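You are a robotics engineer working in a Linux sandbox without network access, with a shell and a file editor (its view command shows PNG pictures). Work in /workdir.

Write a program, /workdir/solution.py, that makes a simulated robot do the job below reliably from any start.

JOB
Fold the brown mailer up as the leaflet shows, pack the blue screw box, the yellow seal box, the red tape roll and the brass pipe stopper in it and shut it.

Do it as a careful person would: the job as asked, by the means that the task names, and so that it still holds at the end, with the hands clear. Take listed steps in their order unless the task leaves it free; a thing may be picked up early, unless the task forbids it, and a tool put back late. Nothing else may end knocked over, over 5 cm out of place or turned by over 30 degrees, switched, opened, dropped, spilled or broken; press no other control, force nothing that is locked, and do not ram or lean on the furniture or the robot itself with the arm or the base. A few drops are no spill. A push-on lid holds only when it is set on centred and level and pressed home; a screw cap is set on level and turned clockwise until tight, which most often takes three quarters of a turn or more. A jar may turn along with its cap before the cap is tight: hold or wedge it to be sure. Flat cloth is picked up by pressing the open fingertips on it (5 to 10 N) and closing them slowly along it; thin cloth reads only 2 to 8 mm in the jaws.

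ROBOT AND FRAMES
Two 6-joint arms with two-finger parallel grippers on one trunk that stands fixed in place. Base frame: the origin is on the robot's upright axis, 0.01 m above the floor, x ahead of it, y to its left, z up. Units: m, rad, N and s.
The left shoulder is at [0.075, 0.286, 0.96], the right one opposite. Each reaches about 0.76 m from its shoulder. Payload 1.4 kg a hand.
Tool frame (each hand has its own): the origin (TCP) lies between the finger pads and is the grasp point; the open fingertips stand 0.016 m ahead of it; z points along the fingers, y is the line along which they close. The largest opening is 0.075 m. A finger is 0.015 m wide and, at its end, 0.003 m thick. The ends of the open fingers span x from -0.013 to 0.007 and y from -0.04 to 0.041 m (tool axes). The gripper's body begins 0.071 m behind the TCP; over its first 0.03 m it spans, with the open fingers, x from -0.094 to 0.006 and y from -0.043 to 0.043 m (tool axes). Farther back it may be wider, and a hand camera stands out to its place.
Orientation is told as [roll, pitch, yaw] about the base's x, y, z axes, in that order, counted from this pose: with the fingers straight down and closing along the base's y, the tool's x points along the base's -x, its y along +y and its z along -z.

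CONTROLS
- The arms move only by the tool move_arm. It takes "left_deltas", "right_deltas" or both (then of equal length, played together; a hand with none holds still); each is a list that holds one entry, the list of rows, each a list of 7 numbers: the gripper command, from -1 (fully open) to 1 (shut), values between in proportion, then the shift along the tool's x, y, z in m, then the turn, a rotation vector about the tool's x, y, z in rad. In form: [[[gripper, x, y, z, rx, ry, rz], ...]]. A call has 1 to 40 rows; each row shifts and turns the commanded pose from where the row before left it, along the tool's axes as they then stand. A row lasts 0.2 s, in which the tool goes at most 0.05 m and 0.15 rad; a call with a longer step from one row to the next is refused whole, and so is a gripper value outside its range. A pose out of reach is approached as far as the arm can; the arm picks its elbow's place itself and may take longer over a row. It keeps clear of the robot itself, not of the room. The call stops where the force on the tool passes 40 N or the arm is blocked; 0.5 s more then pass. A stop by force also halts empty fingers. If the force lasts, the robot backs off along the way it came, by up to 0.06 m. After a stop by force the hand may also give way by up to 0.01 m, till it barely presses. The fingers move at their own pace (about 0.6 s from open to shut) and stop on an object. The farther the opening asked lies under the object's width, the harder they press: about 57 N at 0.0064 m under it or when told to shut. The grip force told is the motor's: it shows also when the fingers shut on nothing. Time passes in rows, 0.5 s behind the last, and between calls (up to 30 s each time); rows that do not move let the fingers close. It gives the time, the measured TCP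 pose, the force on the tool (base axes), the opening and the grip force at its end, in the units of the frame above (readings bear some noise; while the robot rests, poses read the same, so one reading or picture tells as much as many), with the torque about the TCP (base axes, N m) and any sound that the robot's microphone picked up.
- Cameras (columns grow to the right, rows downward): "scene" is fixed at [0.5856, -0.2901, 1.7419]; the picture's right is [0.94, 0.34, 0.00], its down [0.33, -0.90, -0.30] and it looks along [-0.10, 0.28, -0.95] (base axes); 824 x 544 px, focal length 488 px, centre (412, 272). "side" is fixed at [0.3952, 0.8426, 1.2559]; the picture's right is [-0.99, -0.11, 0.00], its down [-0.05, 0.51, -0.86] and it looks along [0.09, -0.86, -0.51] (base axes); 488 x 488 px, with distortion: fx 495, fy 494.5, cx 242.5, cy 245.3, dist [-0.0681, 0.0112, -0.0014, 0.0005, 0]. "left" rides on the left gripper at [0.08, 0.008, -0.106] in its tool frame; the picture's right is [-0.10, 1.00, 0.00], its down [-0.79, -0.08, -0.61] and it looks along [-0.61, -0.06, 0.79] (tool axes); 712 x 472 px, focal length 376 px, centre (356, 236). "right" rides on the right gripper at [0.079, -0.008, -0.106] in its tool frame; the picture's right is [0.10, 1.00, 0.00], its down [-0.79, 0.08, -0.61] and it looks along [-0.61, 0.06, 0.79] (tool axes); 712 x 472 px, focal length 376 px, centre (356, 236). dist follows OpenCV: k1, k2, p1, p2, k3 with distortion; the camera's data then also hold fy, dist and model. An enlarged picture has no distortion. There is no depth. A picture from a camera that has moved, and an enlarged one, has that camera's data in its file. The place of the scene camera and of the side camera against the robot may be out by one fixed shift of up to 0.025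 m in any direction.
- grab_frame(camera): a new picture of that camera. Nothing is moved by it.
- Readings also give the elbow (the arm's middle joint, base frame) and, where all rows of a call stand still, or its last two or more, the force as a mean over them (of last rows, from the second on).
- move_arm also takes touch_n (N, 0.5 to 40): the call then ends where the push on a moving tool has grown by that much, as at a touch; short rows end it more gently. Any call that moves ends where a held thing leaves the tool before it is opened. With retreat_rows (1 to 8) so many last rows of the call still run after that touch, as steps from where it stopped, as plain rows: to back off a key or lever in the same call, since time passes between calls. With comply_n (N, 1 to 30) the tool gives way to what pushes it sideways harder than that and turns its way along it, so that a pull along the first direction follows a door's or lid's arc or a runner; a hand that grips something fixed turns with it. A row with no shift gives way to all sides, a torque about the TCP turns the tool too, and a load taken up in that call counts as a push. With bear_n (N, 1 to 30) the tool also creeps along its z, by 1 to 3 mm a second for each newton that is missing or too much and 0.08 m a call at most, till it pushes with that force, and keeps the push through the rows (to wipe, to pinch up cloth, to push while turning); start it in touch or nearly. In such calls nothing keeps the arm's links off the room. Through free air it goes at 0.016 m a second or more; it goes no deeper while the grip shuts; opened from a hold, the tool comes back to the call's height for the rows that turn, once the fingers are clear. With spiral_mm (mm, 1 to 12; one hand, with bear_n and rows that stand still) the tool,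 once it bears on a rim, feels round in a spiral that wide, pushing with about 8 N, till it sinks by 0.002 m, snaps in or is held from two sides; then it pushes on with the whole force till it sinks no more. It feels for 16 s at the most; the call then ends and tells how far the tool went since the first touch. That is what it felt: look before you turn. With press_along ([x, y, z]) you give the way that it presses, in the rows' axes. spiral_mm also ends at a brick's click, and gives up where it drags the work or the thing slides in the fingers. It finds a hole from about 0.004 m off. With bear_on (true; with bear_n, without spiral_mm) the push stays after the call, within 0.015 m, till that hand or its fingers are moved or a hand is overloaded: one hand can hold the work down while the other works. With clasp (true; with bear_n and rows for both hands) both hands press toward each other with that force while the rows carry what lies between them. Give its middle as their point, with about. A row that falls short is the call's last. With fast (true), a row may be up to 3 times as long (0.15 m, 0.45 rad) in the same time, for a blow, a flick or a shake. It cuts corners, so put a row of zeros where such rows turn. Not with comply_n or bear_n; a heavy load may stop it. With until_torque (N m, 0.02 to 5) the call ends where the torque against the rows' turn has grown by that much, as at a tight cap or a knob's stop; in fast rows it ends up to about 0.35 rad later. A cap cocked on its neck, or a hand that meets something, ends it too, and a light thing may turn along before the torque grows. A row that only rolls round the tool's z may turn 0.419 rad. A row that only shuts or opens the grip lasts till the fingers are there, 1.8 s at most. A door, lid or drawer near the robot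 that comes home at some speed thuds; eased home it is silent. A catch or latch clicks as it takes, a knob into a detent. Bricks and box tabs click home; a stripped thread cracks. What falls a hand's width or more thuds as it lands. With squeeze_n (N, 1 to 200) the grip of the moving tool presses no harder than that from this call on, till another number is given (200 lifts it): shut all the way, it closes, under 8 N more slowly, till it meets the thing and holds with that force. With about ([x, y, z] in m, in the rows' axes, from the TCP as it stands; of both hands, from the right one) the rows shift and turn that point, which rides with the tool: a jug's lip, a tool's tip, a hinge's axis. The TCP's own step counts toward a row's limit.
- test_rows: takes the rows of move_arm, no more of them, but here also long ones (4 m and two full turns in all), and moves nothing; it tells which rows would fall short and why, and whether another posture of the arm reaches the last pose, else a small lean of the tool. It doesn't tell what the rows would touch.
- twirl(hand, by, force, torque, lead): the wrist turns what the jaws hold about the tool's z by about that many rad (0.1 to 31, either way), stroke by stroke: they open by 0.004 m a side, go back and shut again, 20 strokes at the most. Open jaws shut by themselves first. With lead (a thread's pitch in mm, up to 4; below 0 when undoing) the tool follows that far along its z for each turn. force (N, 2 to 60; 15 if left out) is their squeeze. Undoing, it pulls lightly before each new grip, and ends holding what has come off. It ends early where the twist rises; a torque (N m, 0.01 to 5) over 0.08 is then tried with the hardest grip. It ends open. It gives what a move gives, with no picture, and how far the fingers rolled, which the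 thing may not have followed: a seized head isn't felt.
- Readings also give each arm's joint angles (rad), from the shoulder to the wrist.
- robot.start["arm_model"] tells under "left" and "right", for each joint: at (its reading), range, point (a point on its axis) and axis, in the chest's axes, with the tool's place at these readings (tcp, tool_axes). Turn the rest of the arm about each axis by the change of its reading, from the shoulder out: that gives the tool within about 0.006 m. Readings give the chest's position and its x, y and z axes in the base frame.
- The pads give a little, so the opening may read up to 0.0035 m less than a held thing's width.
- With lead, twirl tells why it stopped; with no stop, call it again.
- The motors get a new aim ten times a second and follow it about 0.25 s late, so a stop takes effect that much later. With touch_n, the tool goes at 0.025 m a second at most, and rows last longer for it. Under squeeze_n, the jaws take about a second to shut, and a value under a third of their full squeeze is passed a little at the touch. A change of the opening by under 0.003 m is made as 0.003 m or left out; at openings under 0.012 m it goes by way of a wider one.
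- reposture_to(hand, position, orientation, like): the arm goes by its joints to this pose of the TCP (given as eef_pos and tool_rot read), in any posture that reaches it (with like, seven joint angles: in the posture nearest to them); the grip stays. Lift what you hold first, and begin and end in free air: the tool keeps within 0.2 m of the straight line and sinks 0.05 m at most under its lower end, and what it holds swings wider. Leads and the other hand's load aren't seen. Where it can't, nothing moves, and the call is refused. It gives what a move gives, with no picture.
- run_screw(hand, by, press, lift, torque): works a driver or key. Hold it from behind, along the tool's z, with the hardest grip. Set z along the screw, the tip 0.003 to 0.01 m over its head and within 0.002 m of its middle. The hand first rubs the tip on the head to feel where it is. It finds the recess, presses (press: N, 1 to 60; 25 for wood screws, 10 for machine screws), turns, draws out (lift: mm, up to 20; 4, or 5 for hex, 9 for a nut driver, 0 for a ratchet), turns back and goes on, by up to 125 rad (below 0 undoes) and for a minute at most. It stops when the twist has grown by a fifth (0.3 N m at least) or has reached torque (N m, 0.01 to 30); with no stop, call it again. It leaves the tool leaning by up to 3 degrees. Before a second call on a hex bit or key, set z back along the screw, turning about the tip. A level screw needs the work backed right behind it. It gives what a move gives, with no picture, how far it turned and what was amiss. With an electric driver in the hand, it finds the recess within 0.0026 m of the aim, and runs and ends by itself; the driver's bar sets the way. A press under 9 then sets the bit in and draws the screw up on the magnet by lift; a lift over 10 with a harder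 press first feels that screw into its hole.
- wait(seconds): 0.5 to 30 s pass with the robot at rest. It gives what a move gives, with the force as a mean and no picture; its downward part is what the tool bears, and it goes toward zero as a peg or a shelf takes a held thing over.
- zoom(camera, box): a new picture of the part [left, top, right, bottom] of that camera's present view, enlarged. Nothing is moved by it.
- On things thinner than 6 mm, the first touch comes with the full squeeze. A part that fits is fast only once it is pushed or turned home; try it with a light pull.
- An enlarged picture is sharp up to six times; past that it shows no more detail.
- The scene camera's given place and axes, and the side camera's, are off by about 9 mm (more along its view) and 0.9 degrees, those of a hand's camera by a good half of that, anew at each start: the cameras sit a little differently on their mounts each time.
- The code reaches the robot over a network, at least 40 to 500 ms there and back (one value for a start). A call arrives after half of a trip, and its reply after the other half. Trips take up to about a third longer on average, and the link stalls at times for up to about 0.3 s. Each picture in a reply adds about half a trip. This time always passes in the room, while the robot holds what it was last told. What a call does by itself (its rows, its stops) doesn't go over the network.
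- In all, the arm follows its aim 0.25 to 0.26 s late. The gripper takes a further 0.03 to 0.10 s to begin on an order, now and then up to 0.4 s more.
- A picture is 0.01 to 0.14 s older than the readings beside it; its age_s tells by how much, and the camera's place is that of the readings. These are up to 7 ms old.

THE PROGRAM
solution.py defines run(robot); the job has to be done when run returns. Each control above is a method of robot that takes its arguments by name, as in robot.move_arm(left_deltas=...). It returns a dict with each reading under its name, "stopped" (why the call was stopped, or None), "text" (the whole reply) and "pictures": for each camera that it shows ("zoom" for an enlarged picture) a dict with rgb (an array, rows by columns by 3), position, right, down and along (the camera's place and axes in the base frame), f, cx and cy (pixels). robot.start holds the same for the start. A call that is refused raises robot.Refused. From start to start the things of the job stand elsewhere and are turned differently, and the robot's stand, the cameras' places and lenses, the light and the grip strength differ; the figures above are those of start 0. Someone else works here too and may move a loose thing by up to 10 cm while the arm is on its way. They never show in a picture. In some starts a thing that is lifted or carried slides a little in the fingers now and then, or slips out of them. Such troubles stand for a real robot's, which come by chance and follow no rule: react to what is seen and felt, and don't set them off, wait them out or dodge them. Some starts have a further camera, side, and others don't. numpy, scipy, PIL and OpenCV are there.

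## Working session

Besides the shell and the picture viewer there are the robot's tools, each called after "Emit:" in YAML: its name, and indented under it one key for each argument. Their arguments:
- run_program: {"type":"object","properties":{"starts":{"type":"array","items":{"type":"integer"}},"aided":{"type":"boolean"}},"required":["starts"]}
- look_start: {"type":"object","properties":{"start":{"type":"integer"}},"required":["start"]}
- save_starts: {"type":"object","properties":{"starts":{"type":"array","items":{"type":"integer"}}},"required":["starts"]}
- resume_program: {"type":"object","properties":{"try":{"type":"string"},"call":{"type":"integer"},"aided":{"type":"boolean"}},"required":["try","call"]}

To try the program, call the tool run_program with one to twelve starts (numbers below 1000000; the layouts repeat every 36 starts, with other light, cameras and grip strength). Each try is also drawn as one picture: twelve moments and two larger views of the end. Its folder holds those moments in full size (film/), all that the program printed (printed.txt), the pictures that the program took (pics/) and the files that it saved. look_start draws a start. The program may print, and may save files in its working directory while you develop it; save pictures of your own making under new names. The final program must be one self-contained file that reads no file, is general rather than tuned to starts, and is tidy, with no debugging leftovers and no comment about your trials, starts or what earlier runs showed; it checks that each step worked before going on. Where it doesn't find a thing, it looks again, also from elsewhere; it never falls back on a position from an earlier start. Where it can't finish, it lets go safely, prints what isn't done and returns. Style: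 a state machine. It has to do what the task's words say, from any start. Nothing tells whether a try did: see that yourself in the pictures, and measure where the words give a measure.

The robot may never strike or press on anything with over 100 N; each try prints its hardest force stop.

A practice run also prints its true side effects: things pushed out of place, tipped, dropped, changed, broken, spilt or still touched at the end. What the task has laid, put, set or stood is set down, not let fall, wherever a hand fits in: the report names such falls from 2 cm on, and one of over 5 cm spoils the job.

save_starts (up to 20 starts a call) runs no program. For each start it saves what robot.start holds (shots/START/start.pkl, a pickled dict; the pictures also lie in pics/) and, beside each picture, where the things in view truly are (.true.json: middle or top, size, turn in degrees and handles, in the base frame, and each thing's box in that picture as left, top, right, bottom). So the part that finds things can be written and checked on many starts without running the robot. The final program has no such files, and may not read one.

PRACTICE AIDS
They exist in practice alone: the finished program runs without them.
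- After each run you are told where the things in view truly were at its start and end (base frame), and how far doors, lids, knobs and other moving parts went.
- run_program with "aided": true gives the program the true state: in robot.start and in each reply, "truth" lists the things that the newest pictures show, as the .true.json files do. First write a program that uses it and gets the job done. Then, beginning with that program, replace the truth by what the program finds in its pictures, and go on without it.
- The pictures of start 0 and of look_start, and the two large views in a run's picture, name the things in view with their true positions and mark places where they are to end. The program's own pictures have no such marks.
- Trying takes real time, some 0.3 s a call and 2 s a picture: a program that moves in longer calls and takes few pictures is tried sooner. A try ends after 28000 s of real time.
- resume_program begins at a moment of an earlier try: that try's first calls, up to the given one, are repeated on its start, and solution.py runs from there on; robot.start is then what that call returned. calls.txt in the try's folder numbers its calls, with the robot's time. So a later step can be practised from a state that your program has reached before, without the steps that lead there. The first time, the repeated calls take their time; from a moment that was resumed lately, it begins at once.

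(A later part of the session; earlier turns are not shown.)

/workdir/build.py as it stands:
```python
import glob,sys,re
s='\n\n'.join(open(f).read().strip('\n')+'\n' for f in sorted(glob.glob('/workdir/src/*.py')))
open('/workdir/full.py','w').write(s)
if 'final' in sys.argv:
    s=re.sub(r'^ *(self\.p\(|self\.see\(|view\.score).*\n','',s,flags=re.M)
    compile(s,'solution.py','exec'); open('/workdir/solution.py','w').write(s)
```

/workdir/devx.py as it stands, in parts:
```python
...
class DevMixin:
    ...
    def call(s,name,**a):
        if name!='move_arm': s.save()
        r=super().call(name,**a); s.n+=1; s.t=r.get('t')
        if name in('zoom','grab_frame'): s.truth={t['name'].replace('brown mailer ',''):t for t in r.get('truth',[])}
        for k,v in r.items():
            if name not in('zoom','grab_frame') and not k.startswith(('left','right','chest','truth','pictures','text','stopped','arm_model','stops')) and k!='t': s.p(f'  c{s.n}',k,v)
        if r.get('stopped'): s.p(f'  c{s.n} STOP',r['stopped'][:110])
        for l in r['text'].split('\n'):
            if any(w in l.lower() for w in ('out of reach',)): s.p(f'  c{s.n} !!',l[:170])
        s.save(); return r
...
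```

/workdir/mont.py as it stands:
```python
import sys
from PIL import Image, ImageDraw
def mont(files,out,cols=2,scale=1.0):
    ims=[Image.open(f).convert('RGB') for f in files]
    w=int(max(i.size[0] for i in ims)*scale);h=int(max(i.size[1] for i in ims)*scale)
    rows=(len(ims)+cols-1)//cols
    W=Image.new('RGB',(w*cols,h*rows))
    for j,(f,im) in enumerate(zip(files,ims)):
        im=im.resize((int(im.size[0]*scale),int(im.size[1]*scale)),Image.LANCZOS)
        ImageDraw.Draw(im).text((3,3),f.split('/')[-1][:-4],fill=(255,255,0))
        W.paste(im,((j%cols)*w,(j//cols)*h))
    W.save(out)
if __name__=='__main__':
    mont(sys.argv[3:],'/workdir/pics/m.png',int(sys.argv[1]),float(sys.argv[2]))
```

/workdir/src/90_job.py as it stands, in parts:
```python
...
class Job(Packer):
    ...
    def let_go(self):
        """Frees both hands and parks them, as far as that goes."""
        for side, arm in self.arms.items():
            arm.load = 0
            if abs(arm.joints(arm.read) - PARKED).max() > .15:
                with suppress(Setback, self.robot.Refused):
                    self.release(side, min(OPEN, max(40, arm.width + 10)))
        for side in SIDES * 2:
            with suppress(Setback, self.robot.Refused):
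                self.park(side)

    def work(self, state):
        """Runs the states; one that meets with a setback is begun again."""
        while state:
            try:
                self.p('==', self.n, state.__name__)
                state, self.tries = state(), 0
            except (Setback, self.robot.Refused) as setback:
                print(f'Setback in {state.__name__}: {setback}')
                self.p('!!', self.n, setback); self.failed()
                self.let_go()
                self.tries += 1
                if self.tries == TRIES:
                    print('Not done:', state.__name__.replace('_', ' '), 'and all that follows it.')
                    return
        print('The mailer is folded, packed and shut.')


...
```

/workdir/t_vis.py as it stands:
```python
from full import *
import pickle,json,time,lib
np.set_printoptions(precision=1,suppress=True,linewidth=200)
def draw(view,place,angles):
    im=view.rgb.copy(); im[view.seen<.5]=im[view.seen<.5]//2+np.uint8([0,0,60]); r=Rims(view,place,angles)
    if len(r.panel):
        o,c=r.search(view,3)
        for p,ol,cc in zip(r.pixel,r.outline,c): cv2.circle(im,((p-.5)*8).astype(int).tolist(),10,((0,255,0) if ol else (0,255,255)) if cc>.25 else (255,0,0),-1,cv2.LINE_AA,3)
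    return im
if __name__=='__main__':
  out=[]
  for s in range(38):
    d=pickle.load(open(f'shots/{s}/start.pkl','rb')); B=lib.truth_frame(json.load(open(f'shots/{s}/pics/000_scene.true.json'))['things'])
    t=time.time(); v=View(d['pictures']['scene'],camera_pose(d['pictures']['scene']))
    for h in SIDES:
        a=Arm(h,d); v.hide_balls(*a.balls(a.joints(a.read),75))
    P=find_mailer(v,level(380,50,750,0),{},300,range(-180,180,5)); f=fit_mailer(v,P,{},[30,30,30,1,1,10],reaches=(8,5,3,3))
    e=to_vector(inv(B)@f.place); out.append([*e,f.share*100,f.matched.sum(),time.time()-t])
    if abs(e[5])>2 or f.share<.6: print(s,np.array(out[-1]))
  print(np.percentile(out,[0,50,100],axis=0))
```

```bash
cd /workdir && sed -i "s/'arm_model','stops'))/'arm_model','stops','head'))/" devx.py; grep -v "head pan\|travel err" runs/124_start258/log.txt | sed -n '/== .* stand_flaps/,/== .* crease_back/p' | cut -c1-120; grep -c . runs/124_start112/log.txt; sed -n '/== .* pack_goods/,/== .* return_tray/p' runs/124_start112/log.txt | grep -v "travel err\| 0.00/0" | sed 's/ | .*//' | tail -22| cut -c1-170; python3 mont.py 2 .8 runs/124_start258/v29.png runs/124_start206/v57.png
```

```text
== 162 stand_flaps
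V22 c164 0.91/510 d -1 3 -2 -0 | lbe21 liw22
choose left -1 -28 -90 80 0 ease 0.10
S23 c172 bent fw23 lbe169 liw22 rbe21 @10 -1 -0 y-0 t0
V24 c174 0.81/126 d 12 -0 3 -1 lbe=101/28 | fw23 lbe101 liw22 rbe21
V25 c177 0.87/500 d -0 0 -2 0 | lbe101 liw22
choose right -1 21 90 80 0 ease 0.22
S26 c184 bent fw23 lbe101 rbe166 riw26 row3 rwt2 @-11 -5 -2 y-1 t0
V27 c186 0.83/174 d -17 -3 -2 0 rbe=100/20 | fw23 lbe101 rbe99 riw25 row2 rwt2
V28 c188 0.96/500 d -2 -0 2 0 | lbe101 liw22
bring 345 54 -53 -> 375 110 -26 0.16
slide 1 0.23 (array([-60., 175.]), -15) (array([130.,   0.]), -30)
  c195 STOP stopped in row 12 (right hand): the force on the tool passed its limit at 40 N (the readings are from after 
!! 195 stopped in row 12 (right hand): the force on the tool passed its limit at 40 N (the readings are from after the s
   at stand_flaps stand bend choose choose within_reach bring slide haul move move send send
S29 c197 failed lbe101 rbe99 riw26 rwt2 @-0 5 -1 y2 t0
== 203 stand_flaps
V30 c204 0.97/505 d -8 8 0 2 fw=22/51 | lbe101 liw22
bring 347 65 -51 -> 375 110 -26 0.16
slide 1 0.26 (array([-60., 175.]), -15) (array([130.,   0.]), -30)
 lag -11 6 15 | 24 28 31 |
 lag 0 -7 16 | 8 7 32 |
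 lag 5 -8 16 | 4 2 29 |
V31 c218 0.98/517 d 2 -3 0 -3 | lbe101 liw22
slide 1 0.26 (array([-60., 175.]), -15) (array([130.,   0.]), -30)
 lag -13 4 17 | 6 8 29 |
 lag -2 -1 13 | 4 -0 23 |
 lag -2 -1 14 | 4 -0 22 |
V32 c232 0.98/516 d 0 0 0 -1 | lbe101 liw22
choose left -1 28 30 -56 0 ease 0.15
S33 c239 bent fw147 lbe101 lfe-25 rbe99 rfe-25 riw23 @-2 4 -2 y1 t0
V34 c241 0.65/106 d -3 2 1 1 fw=81/0 | fw87 lbe101 lfe-11 rbe99 rfe-11 riw23
== 241 crease_back_wall
368
S139 c719 failed  @1 -2 -0 y1 t0 blue:-46 21 9/-1/0 yellow:31 30 9/-1/0 red:32 -18 9/-23/0
== 719 pack_goods
V140 c720 0.21/82 d 6 1 -1 1
V141 c720 0.20/80 d 6 1 -0 1
V142 c723 0.79/195 d 1 -0 -0 -0
bring 378 185 -45 -> False 0.02
!! 730 the hands do not reach the work
   at pack_goods settle pack within_reach
S143 c731 failed  @1 -2 -0 y1 t0 blue:-46 21 9/-1/0 yellow:31 30 9/-1/0 red:32 -18 9/-23/0
== 731 pack_goods
V144 c732 0.19/78 d 6 1 -1 1
V145 c732 0.19/77 d 6 1 -0 1
V146 c735 0.77/191 d -0 -0 -0 -0
bring 378 185 -45 -> 355 236 -45 0.15
tow 1 left 0 0.53
 lag -0 2 3 |
V147 c751 0.18/73 d -16 1 0 0
V148 c751 0.18/73 d -16 1 0 0
V149 c754 0.73/204 d 1 -2 1 -0
grip brass pipe stopper left 30 25 25 24.4 0.9 5.9 2.1 -1 d 5 0 0
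S150 c765 set [-46.5 -29.5   0. ] 12  @2 -2 -0 y0 t0 blue:-45 21 9/-1/0 yellow:32 30 9/-1/0 red:32 -18 9/-23/0 brass:-49 -29 11/-1/0
== 765 return_tray
```

View /workdir/pics/m.png

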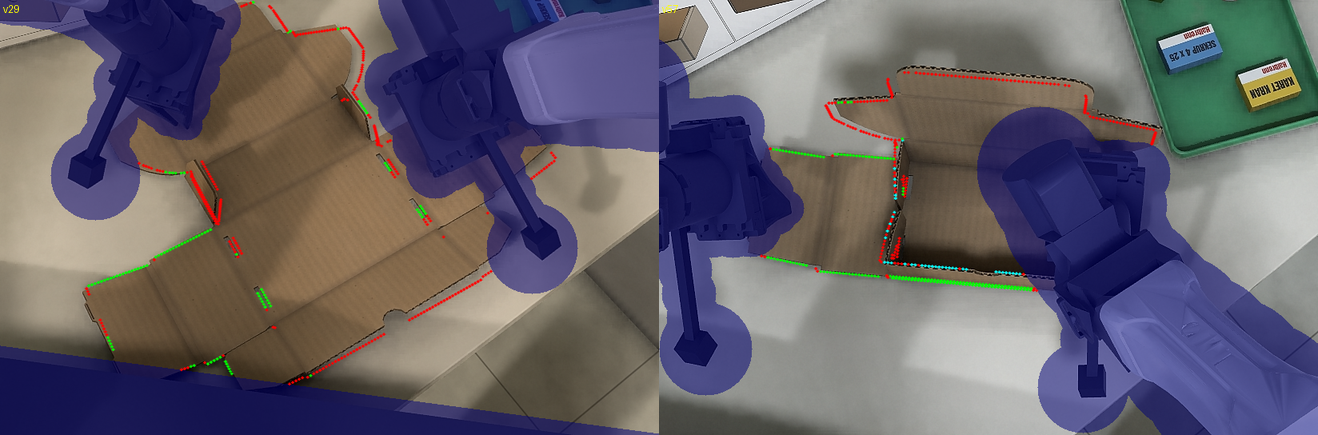

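```bash
cd /workdir && python3 - <<'E'
from ed import *
s=open('src/90_job.py').read()
s=s.replace("suppress(Setback, self.robot.Refused)","suppress(Exception)").replace("except (Setback, self.robot.Refused) as setback:","except Exception as setback:        # also a refused call, or a picture that no fit makes sense of")
open('src/90_job.py','w').write(s)
E
python3 build.py final; cp -r src src_v15; wc solution.py; python3 -m pyflakes solution.py 2>&1 | head; grep -n "fm(\|self\.n\b" solution.py | head; head -40 solution.py; awk 'length>125' solution.py | wc -l
```

```text
  2325  14516 119097 solution.py
python3.13: No module named pyflakes
"""Folds a flat mailer blank into a box, packs four things into it and shuts it.

Lengths are in mm, forces in N; angles are in degrees except for joint angles.
"""
import re
from contextlib import suppress
from dataclasses import dataclass, field, replace
from functools import cache
from heapq import heapify, heappop, heappush
from itertools import combinations, islice, product

import cv2
import numpy as np
from scipy import ndimage
from scipy.optimize import least_squares
from scipy.spatial import ConvexHull
from scipy.spatial.distance import cdist
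from scipy.spatial.transform import Rotation

# ---------------------------------------------------------------- geometry

DEG = np.pi / 180
X, Y, Z = np.eye(3)


def sin(angle):
    return np.sin(angle * DEG)


def cos(angle):
    return np.cos(angle * DEG)


def dot(a, b):
    return (a * b).sum(-1)


def cross(a, b):
    a, b = np.asarray(a), np.asarray(b)
    return a[..., [1, 2, 0]] * b[..., [2, 0, 1]] - a[..., [2, 0, 1]] * b[..., [1, 2, 0]]
4
```

Emit:
run_program:
  starts: [1000,1001,1002,1003,1004,1005,1006,1007,1008,1009]

```text
start 1000: the program ran to its end; ended at 1712 s after 519 calls; force stops 0; side effects: none; picture: runs/129_start1000/film.png
truly, at the start (base frame, m): brown mailer middle [0.338, 0.215, 0.748], turned -26.0 degrees; blue screw box middle [0.598, -0.052, 0.759], turned -145.0 degrees; brown mailer inside top [0.34, 0.219, 0.75], turned -26.0 degrees; yellow seal box middle [0.68, -0.069, 0.759], turned -145.0 degrees; red tape roll middle [0.619, 0.037, 0.759], turned -149.0 degrees; brass pipe stopper middle [0.551, 0.005, 0.761], turned -149.0 degrees; brown mailer back wall middle [0.377, 0.295, 0.748], turned to -0.0 degrees (shut 90.0, open 0.0); brown mailer left outer wall middle [0.225, 0.27, 0.748], turned to -0.0 degrees (shut 90.0, open 0.0); brown mailer left back ear middle [0.273, 0.344, 0.748], turned to 0.0 degrees (shut 90.0, open 0.0); brown mailer front wall middle [0.3, 0.135, 0.748], turned to 0.0 degrees (shut 90.0, open 0.0); brown mailer left wall top middle [0.192, 0.285, 0.748], turned to 0.0 degrees (shut 90.0, open 0.0); brown mailer left front ear middle [0.197, 0.186, 0.748], turned to -0.0 degrees (shut 90.0, open 0.0); brown mailer right outer wall middle [0.452, 0.161, 0.748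], turned to -0.0 degrees (shut 90.0, open 0.0); brown mailer left inner wall middle [0.161, 0.3, 0.748], turned to 0.0 degrees (shut 90.0, open 0.0); brown mailer lid middle [0.415, 0.374, 0.748], turned to -0.0 degrees (shut 90.0, open 0.0); brown mailer right back ear middle [0.48, 0.244, 0.748], turned to 0.0 degrees (shut 90.0, open 0.0)
truly, at the end (base frame, m): brown mailer middle [0.382, 0.071, 0.748], turned -100.0 degrees; blue screw box middle [0.408, 0.111, 0.758], turned 171.0 degrees; brown mailer inside top [0.386, 0.071, 0.75], turned -100.0 degrees; yellow seal box middle [0.405, 0.034, 0.758], turned -99.0 degrees; red tape roll middle [0.355, 0.037, 0.758], turned 161.0 degrees; brass pipe stopper middle [0.358, 0.121, 0.76], turned 169.0 degrees; brown mailer left front ear middle [0.367, 0.166, 0.78], turned to 89.5 degrees (shut 90.0, open 0.0); brown mailer left wall top middle [0.398, 0.16, 0.813], turned to 91.4 degrees (shut 90.0, open 0.0); brown mailer left outer wall middle [0.398, 0.163, 0.781], turned to 89.6 degrees (shut 90.0, open 0.0); brown mailer left inner wall middle [0.397, 0.156, 0.781], turned to 88.0 degrees (shut 90.0, open 0.0); brown mailer left lid wing middle [0.397, 0.146, 0.788], turned to 103.2 degrees (shut 90.0, open 0.0); brown mailer front wall middle [0.326, 0.081, 0.781], turned to 89.4 degrees (shut 90.0, open 0.0); brown mailer tuck flap middle [0.329, 0.081, 0.78], turned to 88.2 degrees (shut 90.0, open 0.0); brown mailer left back ear middle [0.428, 0.155, 0.779], turned to 89.5 degrees (shut 90.0, open 0.0); brown mailer lid middle [0.382, 0.071, 0.811], turned to 91.4 degrees (shut 90.0, open 0.0)
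truly, parts that move: brown mailer back wall turns from 90 (shut) to 0 (open) degrees: -0 at the start, -0.1 to 91 on the way, 91 at the end; brown mailer left outer wall turns from 90 (shut) to 0 (open) degrees: -0 at the start, -1.8 to 90.4 on the way, 89.6 at the end; brown mailer left back ear turns from 90 (shut) to 0 (open) degrees: 0 at the start, 0 to 164.3 on the way, 89.5 at the end; brown mailer front wall turns from 90 (shut) to 0 (open) degrees: 0 at the start, 0 to 146.9 on the way, 89.4 at the end; brown mailer left wall top turns from 90 (shut) to 0 (open) degrees: 0 at the start, -2.7 to 93.2 on the way, 91.4 at the end; brown mailer left front ear turns from 90 (shut) to 0 (open) degrees: -0 at the start, -24.5 to 159.6 on the way, 89.5 at the end; brown mailer right outer wall turns from 90 (shut) to 0 (open) degrees: -0 at the start, -0.1 to 90.5 on the way, 89.6 at the end; brown mailer left inner wall turns from 90 (shut) to 0 (open) degrees: 0 at the start, 0 to 136.1 on the way, 88 at the end
The mailer is folded, packed and shut.

start 1001: the program ran to its end; ended at 568 s after 203 calls; force stops 0; side effects: none; picture: runs/129_start1001/film.png
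truly, at the start (base frame, m): brown mailer middle [0.365, 0.048, 0.746], turned -21.0 degrees; blue screw box middle [0.683, -0.183, 0.756], turned 4.0 degrees; brown mailer inside top [0.367, 0.052, 0.747], turned -21.0 degrees; yellow seal box middle [0.621, -0.127, 0.756], turned 4.0 degrees; red tape roll middle [0.619, -0.249, 0.756], turned 0.0 degrees; brass pipe stopper middle [0.693, -0.256, 0.758], turned 0.0 degrees; brown mailer left outer wall middle [0.248, 0.094, 0.746], turned to -0.0 degrees (shut 90.0, open 0.0); brown mailer left front ear middle [0.226, 0.008, 0.746], turned to -0.0 degrees (shut 90.0, open 0.0); brown mailer left wall top middle [0.215, 0.107, 0.746], turned to 0.0 degrees (shut 90.0, open 0.0); brown mailer left inner wall middle [0.182, 0.119, 0.746], turned to 0.0 degrees (shut 90.0, open 0.0); brown mailer front wall middle [0.333, -0.035, 0.746], turned to 0.0 degrees (shut 90.0, open 0.0); brown mailer left back ear middle [0.29, 0.171, 0.746], turned to 0.0 degrees (shut 90.0, open 0.0); brown mailer back wall middle [0.398, 0.131, 0.746], turned to -0.0 degrees (shut 90.0, open 0.0); brown mailer left lid wing middle [0.331, 0.251, 0.746], turned to 0.0 degrees (shut 90.0, open 0.0); brown mailer right front ear middle [0.441, -0.075, 0.746], turned to -0.0 degrees (shut 90.0, open 0.0); brown mailer right outer wall middle [0.483, 0.002, 0.746], turned to -0.0 degrees (shut 90.0, open 0.0)
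truly, at the end (base frame, m): brown mailer middle [0.357, 0.056, 0.746], turned -50.0 degrees; blue screw box middle [0.683, -0.183, 0.756], turned 4.0 degrees; brown mailer inside top [0.36, 0.059, 0.747], turned -50.0 degrees; yellow seal box middle [0.621, -0.127, 0.756], turned 4.0 degrees; red tape roll middle [0.619, -0.249, 0.756], turned 0.0 degrees; brass pipe stopper middle [0.693, -0.256, 0.758], turned 0.0 degrees; brown mailer left inner wall middle [0.234, 0.205, 0.761], turned to 26.8 degrees (shut 90.0, open 0.0); brown mailer left wall top middle [0.254, 0.181, 0.746], turned to 0.2 degrees (shut 90.0, open 0.0); brown mailer left back ear middle [0.353, 0.199, 0.757], turned to 25.5 degrees (shut 90.0, open 0.0); brown mailer left outer wall middle [0.277, 0.153, 0.746], turned to 0.1 degrees (shut 90.0, open 0.0); brown mailer left lid wing middle [0.426, 0.25, 0.746], turned to 0.4 degrees (shut 90.0, open 0.0); brown mailer left front ear middle [0.219, 0.091, 0.759], turned to 0.0 degrees (shut 90.0, open 0.0); brown mailer right front ear middle [0.365, -0.087, 0.759], turned to 0.0 degrees (shut 90.0, open 0.0)
truly, parts that move: brown mailer left outer wall turns from 90 (shut) to 0 (open) degrees: -0 at the start, -0.1 to 0.1 on the way, 0.1 at the end; brown mailer left front ear turns from 90 (shut) to 0 (open) degrees: -0 at the start, -0 to -0 on the way, 0 at the end; brown mailer left wall top turns from 90 (shut) to 0 (open) degrees: 0 at the start, -1.5 to 0.4 on the way, 0.2 at the end; brown mailer left inner wall turns from 90 (shut) to 0 (open) degrees: 0 at the start, 0 to 50.4 on the way, 26.8 at the end; brown mailer front wall turns from 90 (shut) to 0 (open) degrees: 0 at the start, 0 to 49 on the way, 25.2 at the end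; brown mailer left back ear turns from 90 (shut) to 0 (open) degrees: 0 at the start, 0 to 50.5 on the way, 25.5 at the end; brown mailer back wall turns from 90 (shut) to 0 (open) degrees: -0 at the start, -0.1 to 0.1 on the way, 0 at the end; brown mailer left lid wing turns from 90 (shut) to 0 (open) degrees: 0 at the start, 0 to 0.4 on the way, 0.4 at the end
Setback in stand_flaps: a pose was out of reach
Setback in stand_flaps: a pose was out of reach
Setback in stand_flaps: a pose was out of reach
Setback in stand_flaps: a pose was out of reach
Setback in stand_flaps: a pose was out of reach
Not done: stand flaps and all that follows it.

start 1002: the program ran to its end; ended at 1614 s after 497 calls; force stops 0; side effects: none; picture: runs/129_start1002/film.png
truly, at the start (base frame, m): brown mailer middle [0.319, 0.12, 0.754], turned -70.0 degrees; blue screw box middle [0.576, -0.108, 0.764], turned -114.0 degrees; brown mailer inside top [0.322, 0.121, 0.755], turned -70.0 degrees; yellow seal box middle [0.656, -0.08, 0.764], turned -114.0 degrees; red tape roll middle [0.549, -0.021, 0.764], turned -118.0 degrees; brass pipe stopper middle [0.507, -0.083, 0.766], turned -118.0 degrees; brown mailer left outer wall middle [0.276, 0.238, 0.754], turned to -0.0 degrees (shut 90.0, open 0.0); brown mailer front wall middle [0.235, 0.09, 0.754], turned to 0.0 degrees (shut 90.0, open 0.0); brown mailer left front ear middle [0.197, 0.198, 0.754], turned to -0.0 degrees (shut 90.0, open 0.0); brown mailer back wall middle [0.402, 0.15, 0.754], turned to -0.0 degrees (shut 90.0, open 0.0); brown mailer left wall top middle [0.263, 0.272, 0.754], turned to 0.0 degrees (shut 90.0, open 0.0); brown mailer left back ear middle [0.362, 0.258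, 0.754], turned to 0.0 degrees (shut 90.0, open 0.0); brown mailer left inner wall middle [0.251, 0.305, 0.754], turned to 0.0 degrees (shut 90.0, open 0.0); brown mailer right outer wall middle [0.362, 0.002, 0.754], turned to -0.0 degrees (shut 90.0, open 0.0); brown mailer right front ear middle [0.276, -0.018, 0.754], turned to -0.0 degrees (shut 90.0, open 0.0); brown mailer right back ear middle [0.44, 0.042, 0.754], turned to 0.0 degrees (shut 90.0, open 0.0)
truly, at the end (base frame, m): brown mailer middle [0.356, 0.045, 0.754], turned -97.0 degrees; blue screw box middle [0.383, 0.089, 0.763], turned 173.0 degrees; brown mailer inside top [0.36, 0.045, 0.755], turned -97.0 degrees; yellow seal box middle [0.376, 0.004, 0.763], turned 173.0 degrees; red tape roll middle [0.337, 0.054, 0.763], turned 154.0 degrees; brass pipe stopper middle [0.326, 0.005, 0.765], turned 172.0 degrees; brown mailer left front ear middle [0.336, 0.139, 0.785], turned to 89.5 degrees (shut 90.0, open 0.0); brown mailer left wall top middle [0.368, 0.135, 0.819], turned to 90.7 degrees (shut 90.0, open 0.0); brown mailer left outer wall middle [0.368, 0.138, 0.786], turned to 89.6 degrees (shut 90.0, open 0.0); brown mailer left inner wall middle [0.367, 0.131, 0.787], turned to 88.7 degrees (shut 90.0, open 0.0); brown mailer left lid wing middle [0.367, 0.121, 0.793], turned to 103.2 degrees (shut 90.0, open 0.0); brown mailer left back ear middle [0.398, 0.131, 0.784], turned to 89.5 degrees (shut 90.0, open 0.0); brown mailer front wall middle [0.3, 0.053, 0.786], turned to 89.4 degrees (shut 90.0, open 0.0); brown mailer tuck flap middle [0.303, 0.052, 0.785], turned to 88.2 degrees (shut 90.0, open 0.0); brown mailer lid middle [0.357, 0.045, 0.816], turned to 91.4 degrees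 (shut 90.0, open 0.0); brown mailer right wall top middle [0.345, -0.044, 0.819], turned to 90.0 degrees (shut 90.0, open 0.0)
truly, parts that move: brown mailer left outer wall turns from 90 (shut) to 0 (open) degrees: -0 at the start, -0.1 to 90.4 on the way, 89.6 at the end; brown mailer front wall turns from 90 (shut) to 0 (open) degrees: 0 at the start, 0 to 147.6 on the way, 89.4 at the end; brown mailer left front ear turns from 90 (shut) to 0 (open) degrees: -0 at the start, -26.8 to 159 on the way, 89.5 at the end; brown mailer back wall turns from 90 (shut) to 0 (open) degrees: -0 at the start, -0.1 to 91 on the way, 91 at the end; brown mailer left wall top turns from 90 (shut) to 0 (open) degrees: 0 at the start, -3.3 to 92.1 on the way, 90.7 at the end; brown mailer left back ear turns from 90 (shut) to 0 (open) degrees: 0 at the start, 0 to 163.4 on the way, 89.5 at the end; brown mailer left inner wall turns from 90 (shut) to 0 (open) degrees: 0 at the start, 0 to 138 on the way, 88.7 at the end; brown mailer right outer wall turns from 90 (shut) to 0 (open) degrees: -0 at the start, -0.1 to 90.5 on the way, 89.6 at the end
The mailer is folded, packed and shut.

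start 1003: the program ran to its end; ended at 1586 s after 469 calls; force stops 2, the hardest at 40 N; side effects: none; picture: runs/129_start1003/film.png
truly, at the start (base frame, m): brown mailer middle [0.38, 0.208, 0.754], turned -88.0 degrees; blue screw box middle [0.632, -0.174, 0.765], turned 30.0 degrees; brown mailer inside top [0.384, 0.208, 0.756], turned -88.0 degrees; yellow seal box middle [0.551, -0.15, 0.765], turned 30.0 degrees; red tape roll middle [0.603, -0.26, 0.765], turned 26.0 degrees; brass pipe stopper middle [0.673, -0.235, 0.767], turned 26.0 degrees; brown mailer right front ear middle [0.296, 0.09, 0.754], turned to -0.0 degrees (shut 90.0, open 0.0); brown mailer front wall middle [0.292, 0.205, 0.754], turned to 0.0 degrees (shut 90.0, open 0.0); brown mailer right outer wall middle [0.384, 0.082, 0.754], turned to -0.0 degrees (shut 90.0, open 0.0); brown mailer right wall top middle [0.385, 0.046, 0.754], turned to 0.0 degrees (shut 90.0, open 0.0); brown mailer right inner wall middle [0.387, 0.011, 0.754], turned to 0.0 degrees (shut 90.0, open 0.0); brown mailer right back ear middle [0.472, 0.096, 0.754], turned to 0.0 degrees (shut 90.0, open 0.0); brown mailer left front ear middle [0.289, 0.32, 0.754], turned to -0.0 degrees (shut 90.0, open 0.0); brown mailer back wall middle [0.469, 0.211, 0.754], turned to -0.0 degrees (shut 90.0, open 0.0); brown mailer left outer wall middle [0.376, 0.334, 0.754], turned to -0.0 degrees (shut 90.0, open 0.0); brown mailer left wall top middle [0.375, 0.37, 0.754], turned to 0.0 degrees (shut 90.0, open 0.0)
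truly, at the end (base frame, m): brown mailer middle [0.35, 0.042, 0.754], turned -97.0 degrees; blue screw box middle [0.376, 0.082, 0.764], turned -8.0 degrees; brown mailer inside top [0.354, 0.042, 0.756], turned -97.0 degrees; yellow seal box middle [0.368, 0.0, 0.764], turned -7.0 degrees; red tape roll middle [0.334, 0.049, 0.764], turned 16.0 degrees; brass pipe stopper middle [0.321, 0.0, 0.766], turned -8.0 degrees; brown mailer left front ear middle [0.33, 0.136, 0.786], turned to 89.5 degrees (shut 90.0, open 0.0); brown mailer left wall top middle [0.361, 0.132, 0.82], turned to 90.1 degrees (shut 90.0, open 0.0); brown mailer left outer wall middle [0.362, 0.135, 0.787], turned to 89.6 degrees (shut 90.0, open 0.0); brown mailer left inner wall middle [0.361, 0.128, 0.788], turned to 89.3 degrees (shut 90.0, open 0.0); brown mailer left lid wing middle [0.361, 0.118, 0.794], turned to 103.2 degrees (shut 90.0, open 0.0); brown mailer left back ear middle [0.392, 0.128, 0.785], turned to 89.5 degrees (shut 90.0, open 0.0); brown mailer front wall middle [0.293, 0.049, 0.787], turned to 89.2 degrees (shut 90.0, open 0.0); brown mailer tuck flap middle [0.296, 0.049, 0.786], turned to 88.4 degrees (shut 90.0, open 0.0); brown mailer right wall top middle [0.338, -0.047, 0.819], turned to 90.9 degrees (shut 90.0, open 0.0); brown mailer right front ear middle [0.307, -0.043, 0.786], turned to 89.5 degrees (shut 90.0, open 0.0)
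truly, parts that move: brown mailer right front ear turns from 90 (shut) to 0 (open) degrees: -0 at the start, -23.9 to 159.4 on the way, 89.5 at the end; brown mailer front wall turns from 90 (shut) to 0 (open) degrees: 0 at the start, 0 to 146.7 on the way, 89.2 at the end; brown mailer right outer wall turns from 90 (shut) to 0 (open) degrees: -0 at the start, -0.1 to 90.5 on the way, 89.6 at the end; brown mailer right wall top turns from 90 (shut) to 0 (open) degrees: 0 at the start, -3.4 to 92.3 on the way, 90.9 at the end; brown mailer right inner wall turns from 90 (shut) to 0 (open) degrees: 0 at the start, 0 to 130.7 on the way, 88.5 at the end; brown mailer right back ear turns from 90 (shut) to 0 (open) degrees: 0 at the start, 0 to 171.9 on the way, 89.5 at the end; brown mailer left front ear turns from 90 (shut) to 0 (open) degrees: -0 at the start, -23.9 to 158.5 on the way, 89.5 at the end; brown mailer back wall turns from 90 (shut) to 0 (open) degrees: -0 at the start, -0.1 to 91.2 on the way, 91.2 at the end
Setback in lift_edges: stopped in row 13 (left hand): the force on the tool passed its limit at 40 N (the readings are from after the stop); the commanded pose is now the measured one
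Setback in lift_edges: stopped in row 13 (left hand): the force on the tool passed its limit at 40 N (the readings are from after the stop); the commanded pose is now the measured one
The mailer is folded, packed and shut.

start 1004: the program ran to its end; ended at 1785 s after 552 calls; force stops 0; side effects: none; picture: runs/129_start1004/film.png
truly, at the start (base frame, m): brown mailer middle [0.244, 0.22, 0.748], turned -23.0 degrees; blue screw box middle [0.62, -0.013, 0.758], turned -82.0 degrees; brown mailer inside top [0.246, 0.224, 0.749], turned -23.0 degrees; yellow seal box middle [0.672, 0.053, 0.758], turned -82.0 degrees; red tape roll middle [0.55, 0.046, 0.758], turned -86.0 degrees; brass pipe stopper middle [0.548, -0.028, 0.76], turned -86.0 degrees; brown mailer back wall middle [0.279, 0.302, 0.748], turned to -0.0 degrees (shut 90.0, open 0.0); brown mailer right back ear middle [0.384, 0.256, 0.748], turned to 0.0 degrees (shut 90.0, open 0.0); brown mailer right outer wall middle [0.361, 0.171, 0.748], turned to -0.0 degrees (shut 90.0, open 0.0); brown mailer lid middle [0.313, 0.383, 0.748], turned to -0.0 degrees (shut 90.0, open 0.0); brown mailer right wall top middle [0.394, 0.158, 0.748], turned to 0.0 degrees (shut 90.0, open 0.0); brown mailer right lid wing middle [0.411, 0.342, 0.748], turned to 0.0 degrees (shut 90.0, open 0.0); brown mailer front wall middle [0.21, 0.138, 0.748], turned to 0.0 degrees (shut 90.0, open 0.0); brown mailer left back ear middle [0.172, 0.346, 0.748], turned to 0.0 degrees (shut 90.0, open 0.0); brown mailer right front ear middle [0.316, 0.095, 0.748], turned to -0.0 degrees (shut 90.0, open 0.0); brown mailer right inner wall middle [0.426, 0.144, 0.748], turned to 0.0 degrees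 (shut 90.0, open 0.0)
truly, at the end (base frame, m): brown mailer middle [0.378, 0.063, 0.748], turned -98.0 degrees; blue screw box middle [0.4, 0.105, 0.757], turned -8.0 degrees; brown mailer inside top [0.382, 0.063, 0.749], turned -98.0 degrees; yellow seal box middle [0.408, 0.026, 0.757], turned -99.0 degrees; red tape roll middle [0.358, 0.03, 0.757], turned -143.0 degrees; brown mailer left wall top middle [0.391, 0.152, 0.813], turned to 89.6 degrees (shut 90.0, open 0.0); brown mailer left outer wall middle [0.392, 0.156, 0.781], turned to 89.6 degrees (shut 90.0, open 0.0); brown mailer left inner wall middle [0.391, 0.149, 0.781], turned to 89.8 degrees (shut 90.0, open 0.0); brown mailer left lid wing middle [0.39, 0.139, 0.787], turned to 103.2 degrees (shut 90.0, open 0.0); brown mailer front wall middle [0.322, 0.071, 0.78], turned to 89.3 degrees (shut 90.0, open 0.0); brown mailer tuck flap middle [0.325, 0.071, 0.779], turned to 88.3 degrees (shut 90.0, open 0.0)
truly, parts that move: brown mailer back wall turns from 90 (shut) to 0 (open) degrees: -0 at the start, -0.1 to 91.2 on the way, 91.1 at the end; brown mailer right back ear turns from 90 (shut) to 0 (open) degrees: 0 at the start, 0 to 163.9 on the way, 89.5 at the end; brown mailer right outer wall turns from 90 (shut) to 0 (open) degrees: -0 at the start, -0.1 to 90.4 on the way, 89.6 at the end; brown mailer lid turns from 90 (shut) to 0 (open) degrees: -0 at the start, -0.7 to 91.3 on the way, 91.3 at the end; brown mailer right wall top turns from 90 (shut) to 0 (open) degrees: 0 at the start, -3.2 to 92.1 on the way, 90.2 at the end; brown mailer right lid wing turns from 90 (shut) to 0 (open) degrees: 0 at the start, -3 to 172 on the way, 101.8 at the end; brown mailer front wall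 turns from 90 (shut) to 0 (open) degrees: 0 at the start, 0 to 147.3 on the way, 89.3 at the end; brown mailer left back ear turns from 90 (shut) to 0 (open) degrees: 0 at the start, 0 to 166.5 on the way, 89.5 at the end
Setback in bring_tray: the green tray is not where it was
The mailer is folded, packed and shut.

start 1005: the program ran to its end; ended at 1605 s after 498 calls; force stops 0; side effects: none; picture: runs/129_start1005/film.png
truly, at the start (base frame, m): brown mailer middle [0.355, 0.037, 0.75], turned -67.0 degrees; blue screw box middle [0.567, -0.235, 0.761], turned 122.0 degrees; brown mailer inside top [0.359, 0.039, 0.752], turned -67.0 degrees; yellow seal box middle [0.546, -0.317, 0.761], turned 122.0 degrees; red tape roll middle [0.655, -0.261, 0.761], turned 118.0 degrees; brass pipe stopper middle [0.627, -0.192, 0.763], turned 118.0 degrees; brown mailer front wall middle [0.274, 0.002, 0.75], turned to 0.0 degrees (shut 90.0, open 0.0); brown mailer left front ear middle [0.23, 0.109, 0.75], turned to -0.0 degrees (shut 90.0, open 0.0); brown mailer right front ear middle [0.32, -0.103, 0.75], turned to -0.0 degrees (shut 90.0, open 0.0); brown mailer left outer wall middle [0.306, 0.153, 0.75], turned to -0.0 degrees (shut 90.0, open 0.0); brown mailer right outer wall middle [0.405, -0.079, 0.75], turned to -0.0 degrees (shut 90.0, open 0.0); brown mailer left wall top middle [0.292, 0.186, 0.75], turned to 0.0 degrees (shut 90.0, open 0.0); brown mailer back wall middle [0.438, 0.072, 0.75], turned to -0.0 degrees (shut 90.0, open 0.0); brown mailer right wall top middle [0.419, -0.112, 0.75], turned to 0.0 degrees (shut 90.0, open 0.0); brown mailer left back ear middle [0.391, 0.177, 0.75], turned to 0.0 degrees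 (shut 90.0, open 0.0); brown mailer left inner wall middle [0.279, 0.219, 0.75], turned to 0.0 degrees (shut 90.0, open 0.0)
truly, at the end (base frame, m): brown mailer middle [0.358, 0.046, 0.75], turned -98.0 degrees; blue screw box middle [0.387, 0.087, 0.76], turned 172.0 degrees; brown mailer inside top [0.362, 0.045, 0.752], turned -98.0 degrees; yellow seal box middle [0.379, 0.004, 0.76], turned 174.0 degrees; red tape roll middle [0.347, 0.052, 0.76], turned 105.0 degrees; brass pipe stopper middle [0.331, 0.004, 0.762], turned 112.0 degrees; brown mailer left front ear middle [0.339, 0.139, 0.782], turned to 89.5 degrees (shut 90.0, open 0.0); brown mailer left wall top middle [0.37, 0.135, 0.815], turned to 89.7 degrees (shut 90.0, open 0.0); brown mailer left outer wall middle [0.371, 0.138, 0.783], turned to 89.6 degrees (shut 90.0, open 0.0); brown mailer left inner wall middle [0.37, 0.131, 0.783], turned to 89.7 degrees (shut 90.0, open 0.0); brown mailer left lid wing middle [0.369, 0.121, 0.79], turned to 103.2 degrees (shut 90.0, open 0.0); brown mailer left back ear middle [0.401, 0.131, 0.781], turned to 89.5 degrees (shut 90.0, open 0.0); brown mailer front wall middle [0.301, 0.054, 0.782], turned to 89.2 degrees (shut 90.0, open 0.0); brown mailer tuck flap middle [0.304, 0.053, 0.782], turned to 88.3 degrees (shut 90.0, open 0.0); brown mailer right wall top middle [0.345, -0.044, 0.815], turned to 89.2 degrees (shut 90.0, open 0.0); brown mailer lid middle [0.358, 0.046, 0.813], turned to 91.3 degrees (shut 90.0, open 0.0)
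truly, parts that move: brown mailer front wall turns from 90 (shut) to 0 (open) degrees: 0 at the start, 0 to 147 on the way, 89.2 at the end; brown mailer left front ear turns from 90 (shut) to 0 (open) degrees: -0 at the start, -24.6 to 158.9 on the way, 89.5 at the end; brown mailer right front ear turns from 90 (shut) to 0 (open) degrees: -0 at the start, -24.6 to 159.1 on the way, 89.5 at the end; brown mailer left outer wall turns from 90 (shut) to 0 (open) degrees: -0 at the start, -0.1 to 90.4 on the way, 89.6 at the end; brown mailer right outer wall turns from 90 (shut) to 0 (open) degrees: -0 at the start, -0.1 to 90.4 on the way, 89.6 at the end; brown mailer left wall top turns from 90 (shut) to 0 (open) degrees: 0 at the start, -3.7 to 91.1 on the way, 89.7 at the end; brown mailer back wall turns from 90 (shut) to 0 (open) degrees: -0 at the start, -0.2 to 91.1 on the way, 91.1 at the end; brown mailer right wall top turns from 90 (shut) to 0 (open) degrees: 0 at the start, -2.8 to 91 on the way, 89.2 at the end
The mailer is folded, packed and shut.

start 1006: the program ran to its end; ended at 1555 s after 474 calls; force stops 0; side effects: none; picture: runs/129_start1006/film.png
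truly, at the start (base frame, m): brown mailer middle [0.306, 0.069, 0.745], turned -27.0 degrees; blue screw box middle [0.601, -0.21, 0.755], turned -106.0 degrees; brown mailer inside top [0.308, 0.072, 0.746], turned -27.0 degrees; yellow seal box middle [0.676, -0.172, 0.755], turned -106.0 degrees; red tape roll middle [0.562, -0.128, 0.755], turned -110.0 degrees; brass pipe stopper middle [0.529, -0.194, 0.757], turned -110.0 degrees; brown mailer front wall middle [0.265, -0.01, 0.745], turned to 0.0 degrees (shut 90.0, open 0.0); brown mailer left front ear middle [0.164, 0.044, 0.745], turned to -0.0 degrees (shut 90.0, open 0.0); brown mailer left outer wall middle [0.194, 0.127, 0.745], turned to -0.0 degrees (shut 90.0, open 0.0); brown mailer back wall middle [0.347, 0.148, 0.745], turned to -0.0 degrees (shut 90.0, open 0.0); brown mailer left wall top middle [0.162, 0.143, 0.745], turned to 0.0 degrees (shut 90.0, open 0.0); brown mailer right front ear middle [0.368, -0.062, 0.745], turned to -0.0 degrees (shut 90.0, open 0.0); brown mailer right outer wall middle [0.418, 0.01, 0.745], turned to -0.0 degrees (shut 90.0, open 0.0); brown mailer left back ear middle [0.244, 0.199, 0.745], turned to 0.0 degrees (shut 90.0, open 0.0); brown mailer left inner wall middle [0.131, 0.159, 0.745], turned to 0.0 degrees (shut 90.0, open 0.0); brown mailer right back ear middle [0.449, 0.093, 0.745], turned to 0.0 degrees (shut 90.0, open 0.0)
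truly, at the end (base frame, m): brown mailer middle [0.354, 0.043, 0.745], turned -96.0 degrees; blue screw box middle [0.385, 0.083, 0.754], turned 175.0 degrees; brown mailer inside top [0.358, 0.042, 0.746], turned -96.0 degrees; yellow seal box middle [0.378, 0.0, 0.754], turned 174.0 degrees; red tape roll middle [0.34, 0.048, 0.754], turned -141.0 degrees; brass pipe stopper middle [0.327, 0.0, 0.756], turned -66.0 degrees; brown mailer left front ear middle [0.331, 0.136, 0.776], turned to 89.5 degrees (shut 90.0, open 0.0); brown mailer left wall top middle [0.363, 0.133, 0.81], turned to 89.9 degrees (shut 90.0, open 0.0); brown mailer left outer wall middle [0.363, 0.136, 0.777], turned to 89.6 degrees (shut 90.0, open 0.0); brown mailer left inner wall middle [0.363, 0.129, 0.778], turned to 89.4 degrees (shut 90.0, open 0.0); brown mailer left lid wing middle [0.363, 0.119, 0.784], turned to 103.2 degrees (shut 90.0, open 0.0); brown mailer left back ear middle [0.394, 0.129, 0.775], turned to 89.5 degrees (shut 90.0, open 0.0); brown mailer right wall top middle [0.345, -0.047, 0.81], turned to 88.9 degrees (shut 90.0, open 0.0); brown mailer front wall middle [0.297, 0.049, 0.777], turned to 89.2 degrees (shut 90.0, open 0.0); brown mailer tuck flap middle [0.3, 0.048, 0.776], turned to 88.3 degrees (shut 90.0, open 0.0); brown mailer right front ear middle [0.313, -0.044, 0.776], turned to 89.5 degrees (shut 90.0, open 0.0)
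truly, parts that move: brown mailer front wall turns from 90 (shut) to 0 (open) degrees: 0 at the start, 0 to 147 on the way, 89.2 at the end; brown mailer left front ear turns from 90 (shut) to 0 (open) degrees: -0 at the start, -24.5 to 158.5 on the way, 89.5 at the end; brown mailer left outer wall turns from 90 (shut) to 0 (open) degrees: -0 at the start, -0.1 to 90.4 on the way, 89.6 at the end; brown mailer back wall turns from 90 (shut) to 0 (open) degrees: -0 at the start, -0.2 to 91.3 on the way, 91.1 at the end; brown mailer left wall top turns from 90 (shut) to 0 (open) degrees: 0 at the start, -2.8 to 91.4 on the way, 89.9 at the end; brown mailer right front ear turns from 90 (shut) to 0 (open) degrees: -0 at the start, -24.5 to 159.7 on the way, 89.5 at the end; brown mailer right outer wall turns from 90 (shut) to 0 (open) degrees: -0 at the start, -0.1 to 90.5 on the way, 89.6 at the end; brown mailer left back ear turns from 90 (shut) to 0 (open) degrees: 0 at the start, 0 to 160.3 on the way, 89.5 at the end
The mailer is folded, packed and shut.

start 1007: the program ran to its end; ended at 2155 s after 597 calls; force stops 1, the hardest at 40 N; side effects: none; picture: runs/129_start1007/film.png
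truly, at the start (base frame, m): brown mailer middle [0.268, 0.253, 0.747], turned -62.0 degrees; blue screw box middle [0.664, 0.053, 0.757], turned 69.0 degrees; brown mailer inside top [0.271, 0.255, 0.748], turned -62.0 degrees; yellow seal box middle [0.586, 0.021, 0.757], turned 69.0 degrees; red tape roll middle [0.696, -0.033, 0.757], turned 65.0 degrees; brass pipe stopper middle [0.734, 0.031, 0.759], turned 65.0 degrees; brown mailer back wall middle [0.346, 0.295, 0.747], turned to -0.0 degrees (shut 90.0, open 0.0); brown mailer right inner wall middle [0.361, 0.079, 0.747], turned to 0.0 degrees (shut 90.0, open 0.0); brown mailer right back ear middle [0.399, 0.193, 0.747], turned to 0.0 degrees (shut 90.0, open 0.0); brown mailer right outer wall middle [0.327, 0.142, 0.747], turned to -0.0 degrees (shut 90.0, open 0.0); brown mailer front wall middle [0.189, 0.211, 0.747], turned to 0.0 degrees (shut 90.0, open 0.0); brown mailer left back ear middle [0.291, 0.396, 0.747], turned to 0.0 degrees (shut 90.0, open 0.0); brown mailer left outer wall middle [0.208, 0.364, 0.747], turned to -0.0 degrees (shut 90.0, open 0.0); brown mailer lid middle [0.423, 0.336, 0.747], turned to -0.0 degrees (shut 90.0, open 0.0); brown mailer right wall top middle [0.344, 0.11, 0.747], turned to 0.0 degrees (shut 90.0, open 0.0); brown mailer right front ear middle [0.245, 0.11, 0.747], turned to -0.0 degrees (shut 90.0, open 0.0)
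truly, at the end (base frame, m): brown mailer middle [0.374, 0.061, 0.747], turned -96.0 degrees; blue screw box middle [0.404, 0.101, 0.756], turned 174.0 degrees; brown mailer inside top [0.378, 0.06, 0.748], turned -96.0 degrees; yellow seal box middle [0.398, 0.015, 0.756], turned 174.0 degrees; red tape roll middle [0.359, 0.063, 0.756], turned 104.0 degrees; brass pipe stopper middle [0.338, 0.017, 0.758], turned 51.0 degrees; brown mailer left front ear middle [0.352, 0.154, 0.778], turned to 89.5 degrees (shut 90.0, open 0.0); brown mailer left wall top middle [0.384, 0.15, 0.812], turned to 89.9 degrees (shut 90.0, open 0.0); brown mailer left outer wall middle [0.384, 0.154, 0.779], turned to 89.6 degrees (shut 90.0, open 0.0); brown mailer left inner wall middle [0.383, 0.147, 0.78], turned to 89.5 degrees (shut 90.0, open 0.0); brown mailer left lid wing middle [0.384, 0.137, 0.786], turned to 103.2 degrees (shut 90.0, open 0.0); brown mailer left back ear middle [0.414, 0.147, 0.777], turned to 89.7 degrees (shut 90.0, open 0.0); brown mailer front wall middle [0.318, 0.067, 0.779], turned to 89.3 degrees (shut 90.0, open 0.0); brown mailer tuck flap middle [0.321, 0.067, 0.778], turned to 88.2 degrees (shut 90.0, open 0.0); brown mailer lid middle [0.374, 0.061, 0.809], turned to 91.4 degrees (shut 90.0, open 0.0)
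truly, parts that move: brown mailer back wall turns from 90 (shut) to 0 (open) degrees: -0 at the start, -0.1 to 91 on the way, 91 at the end; brown mailer right inner wall turns from 90 (shut) to 0 (open) degrees: 0 at the start, 0 to 137.3 on the way, 89.4 at the end; brown mailer right back ear turns from 90 (shut) to 0 (open) degrees: 0 at the start, 0 to 169 on the way, 89.5 at the end; brown mailer right outer wall turns from 90 (shut) to 0 (open) degrees: -0 at the start, -0.1 to 90.4 on the way, 89.6 at the end; brown mailer front wall turns from 90 (shut) to 0 (open) degrees: 0 at the start, 0 to 146.4 on the way, 89.3 at the end; brown mailer left back ear turns from 90 (shut) to 0 (open) degrees: 0 at the start, 0 to 170.1 on the way, 89.7 at the end; brown mailer left outer wall turns from 90 (shut) to 0 (open) degrees: -0 at the start, -0.1 to 90.5 on the way, 89.6 at the end; brown mailer lid turns from 90 (shut) to 0 (open) degrees: -0 at the start, -0.4 to 91.4 on the way, 91.4 at the end
Setback in lift_edges: stopped in row 13 (left hand): the force on the tool passed its limit at 40 N (the readings are from after the stop); the commanded pose is now the measured one
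Setback in pack_goods: the left hand does not hold what it should
Setback in pack_goods: the left hand does not hold what it should
The mailer is folded, packed and shut.

start 1008: the program ran to its end; ended at 1769 s after 501 calls; force stops 0; side effects: none; picture: runs/129_start1008/film.png
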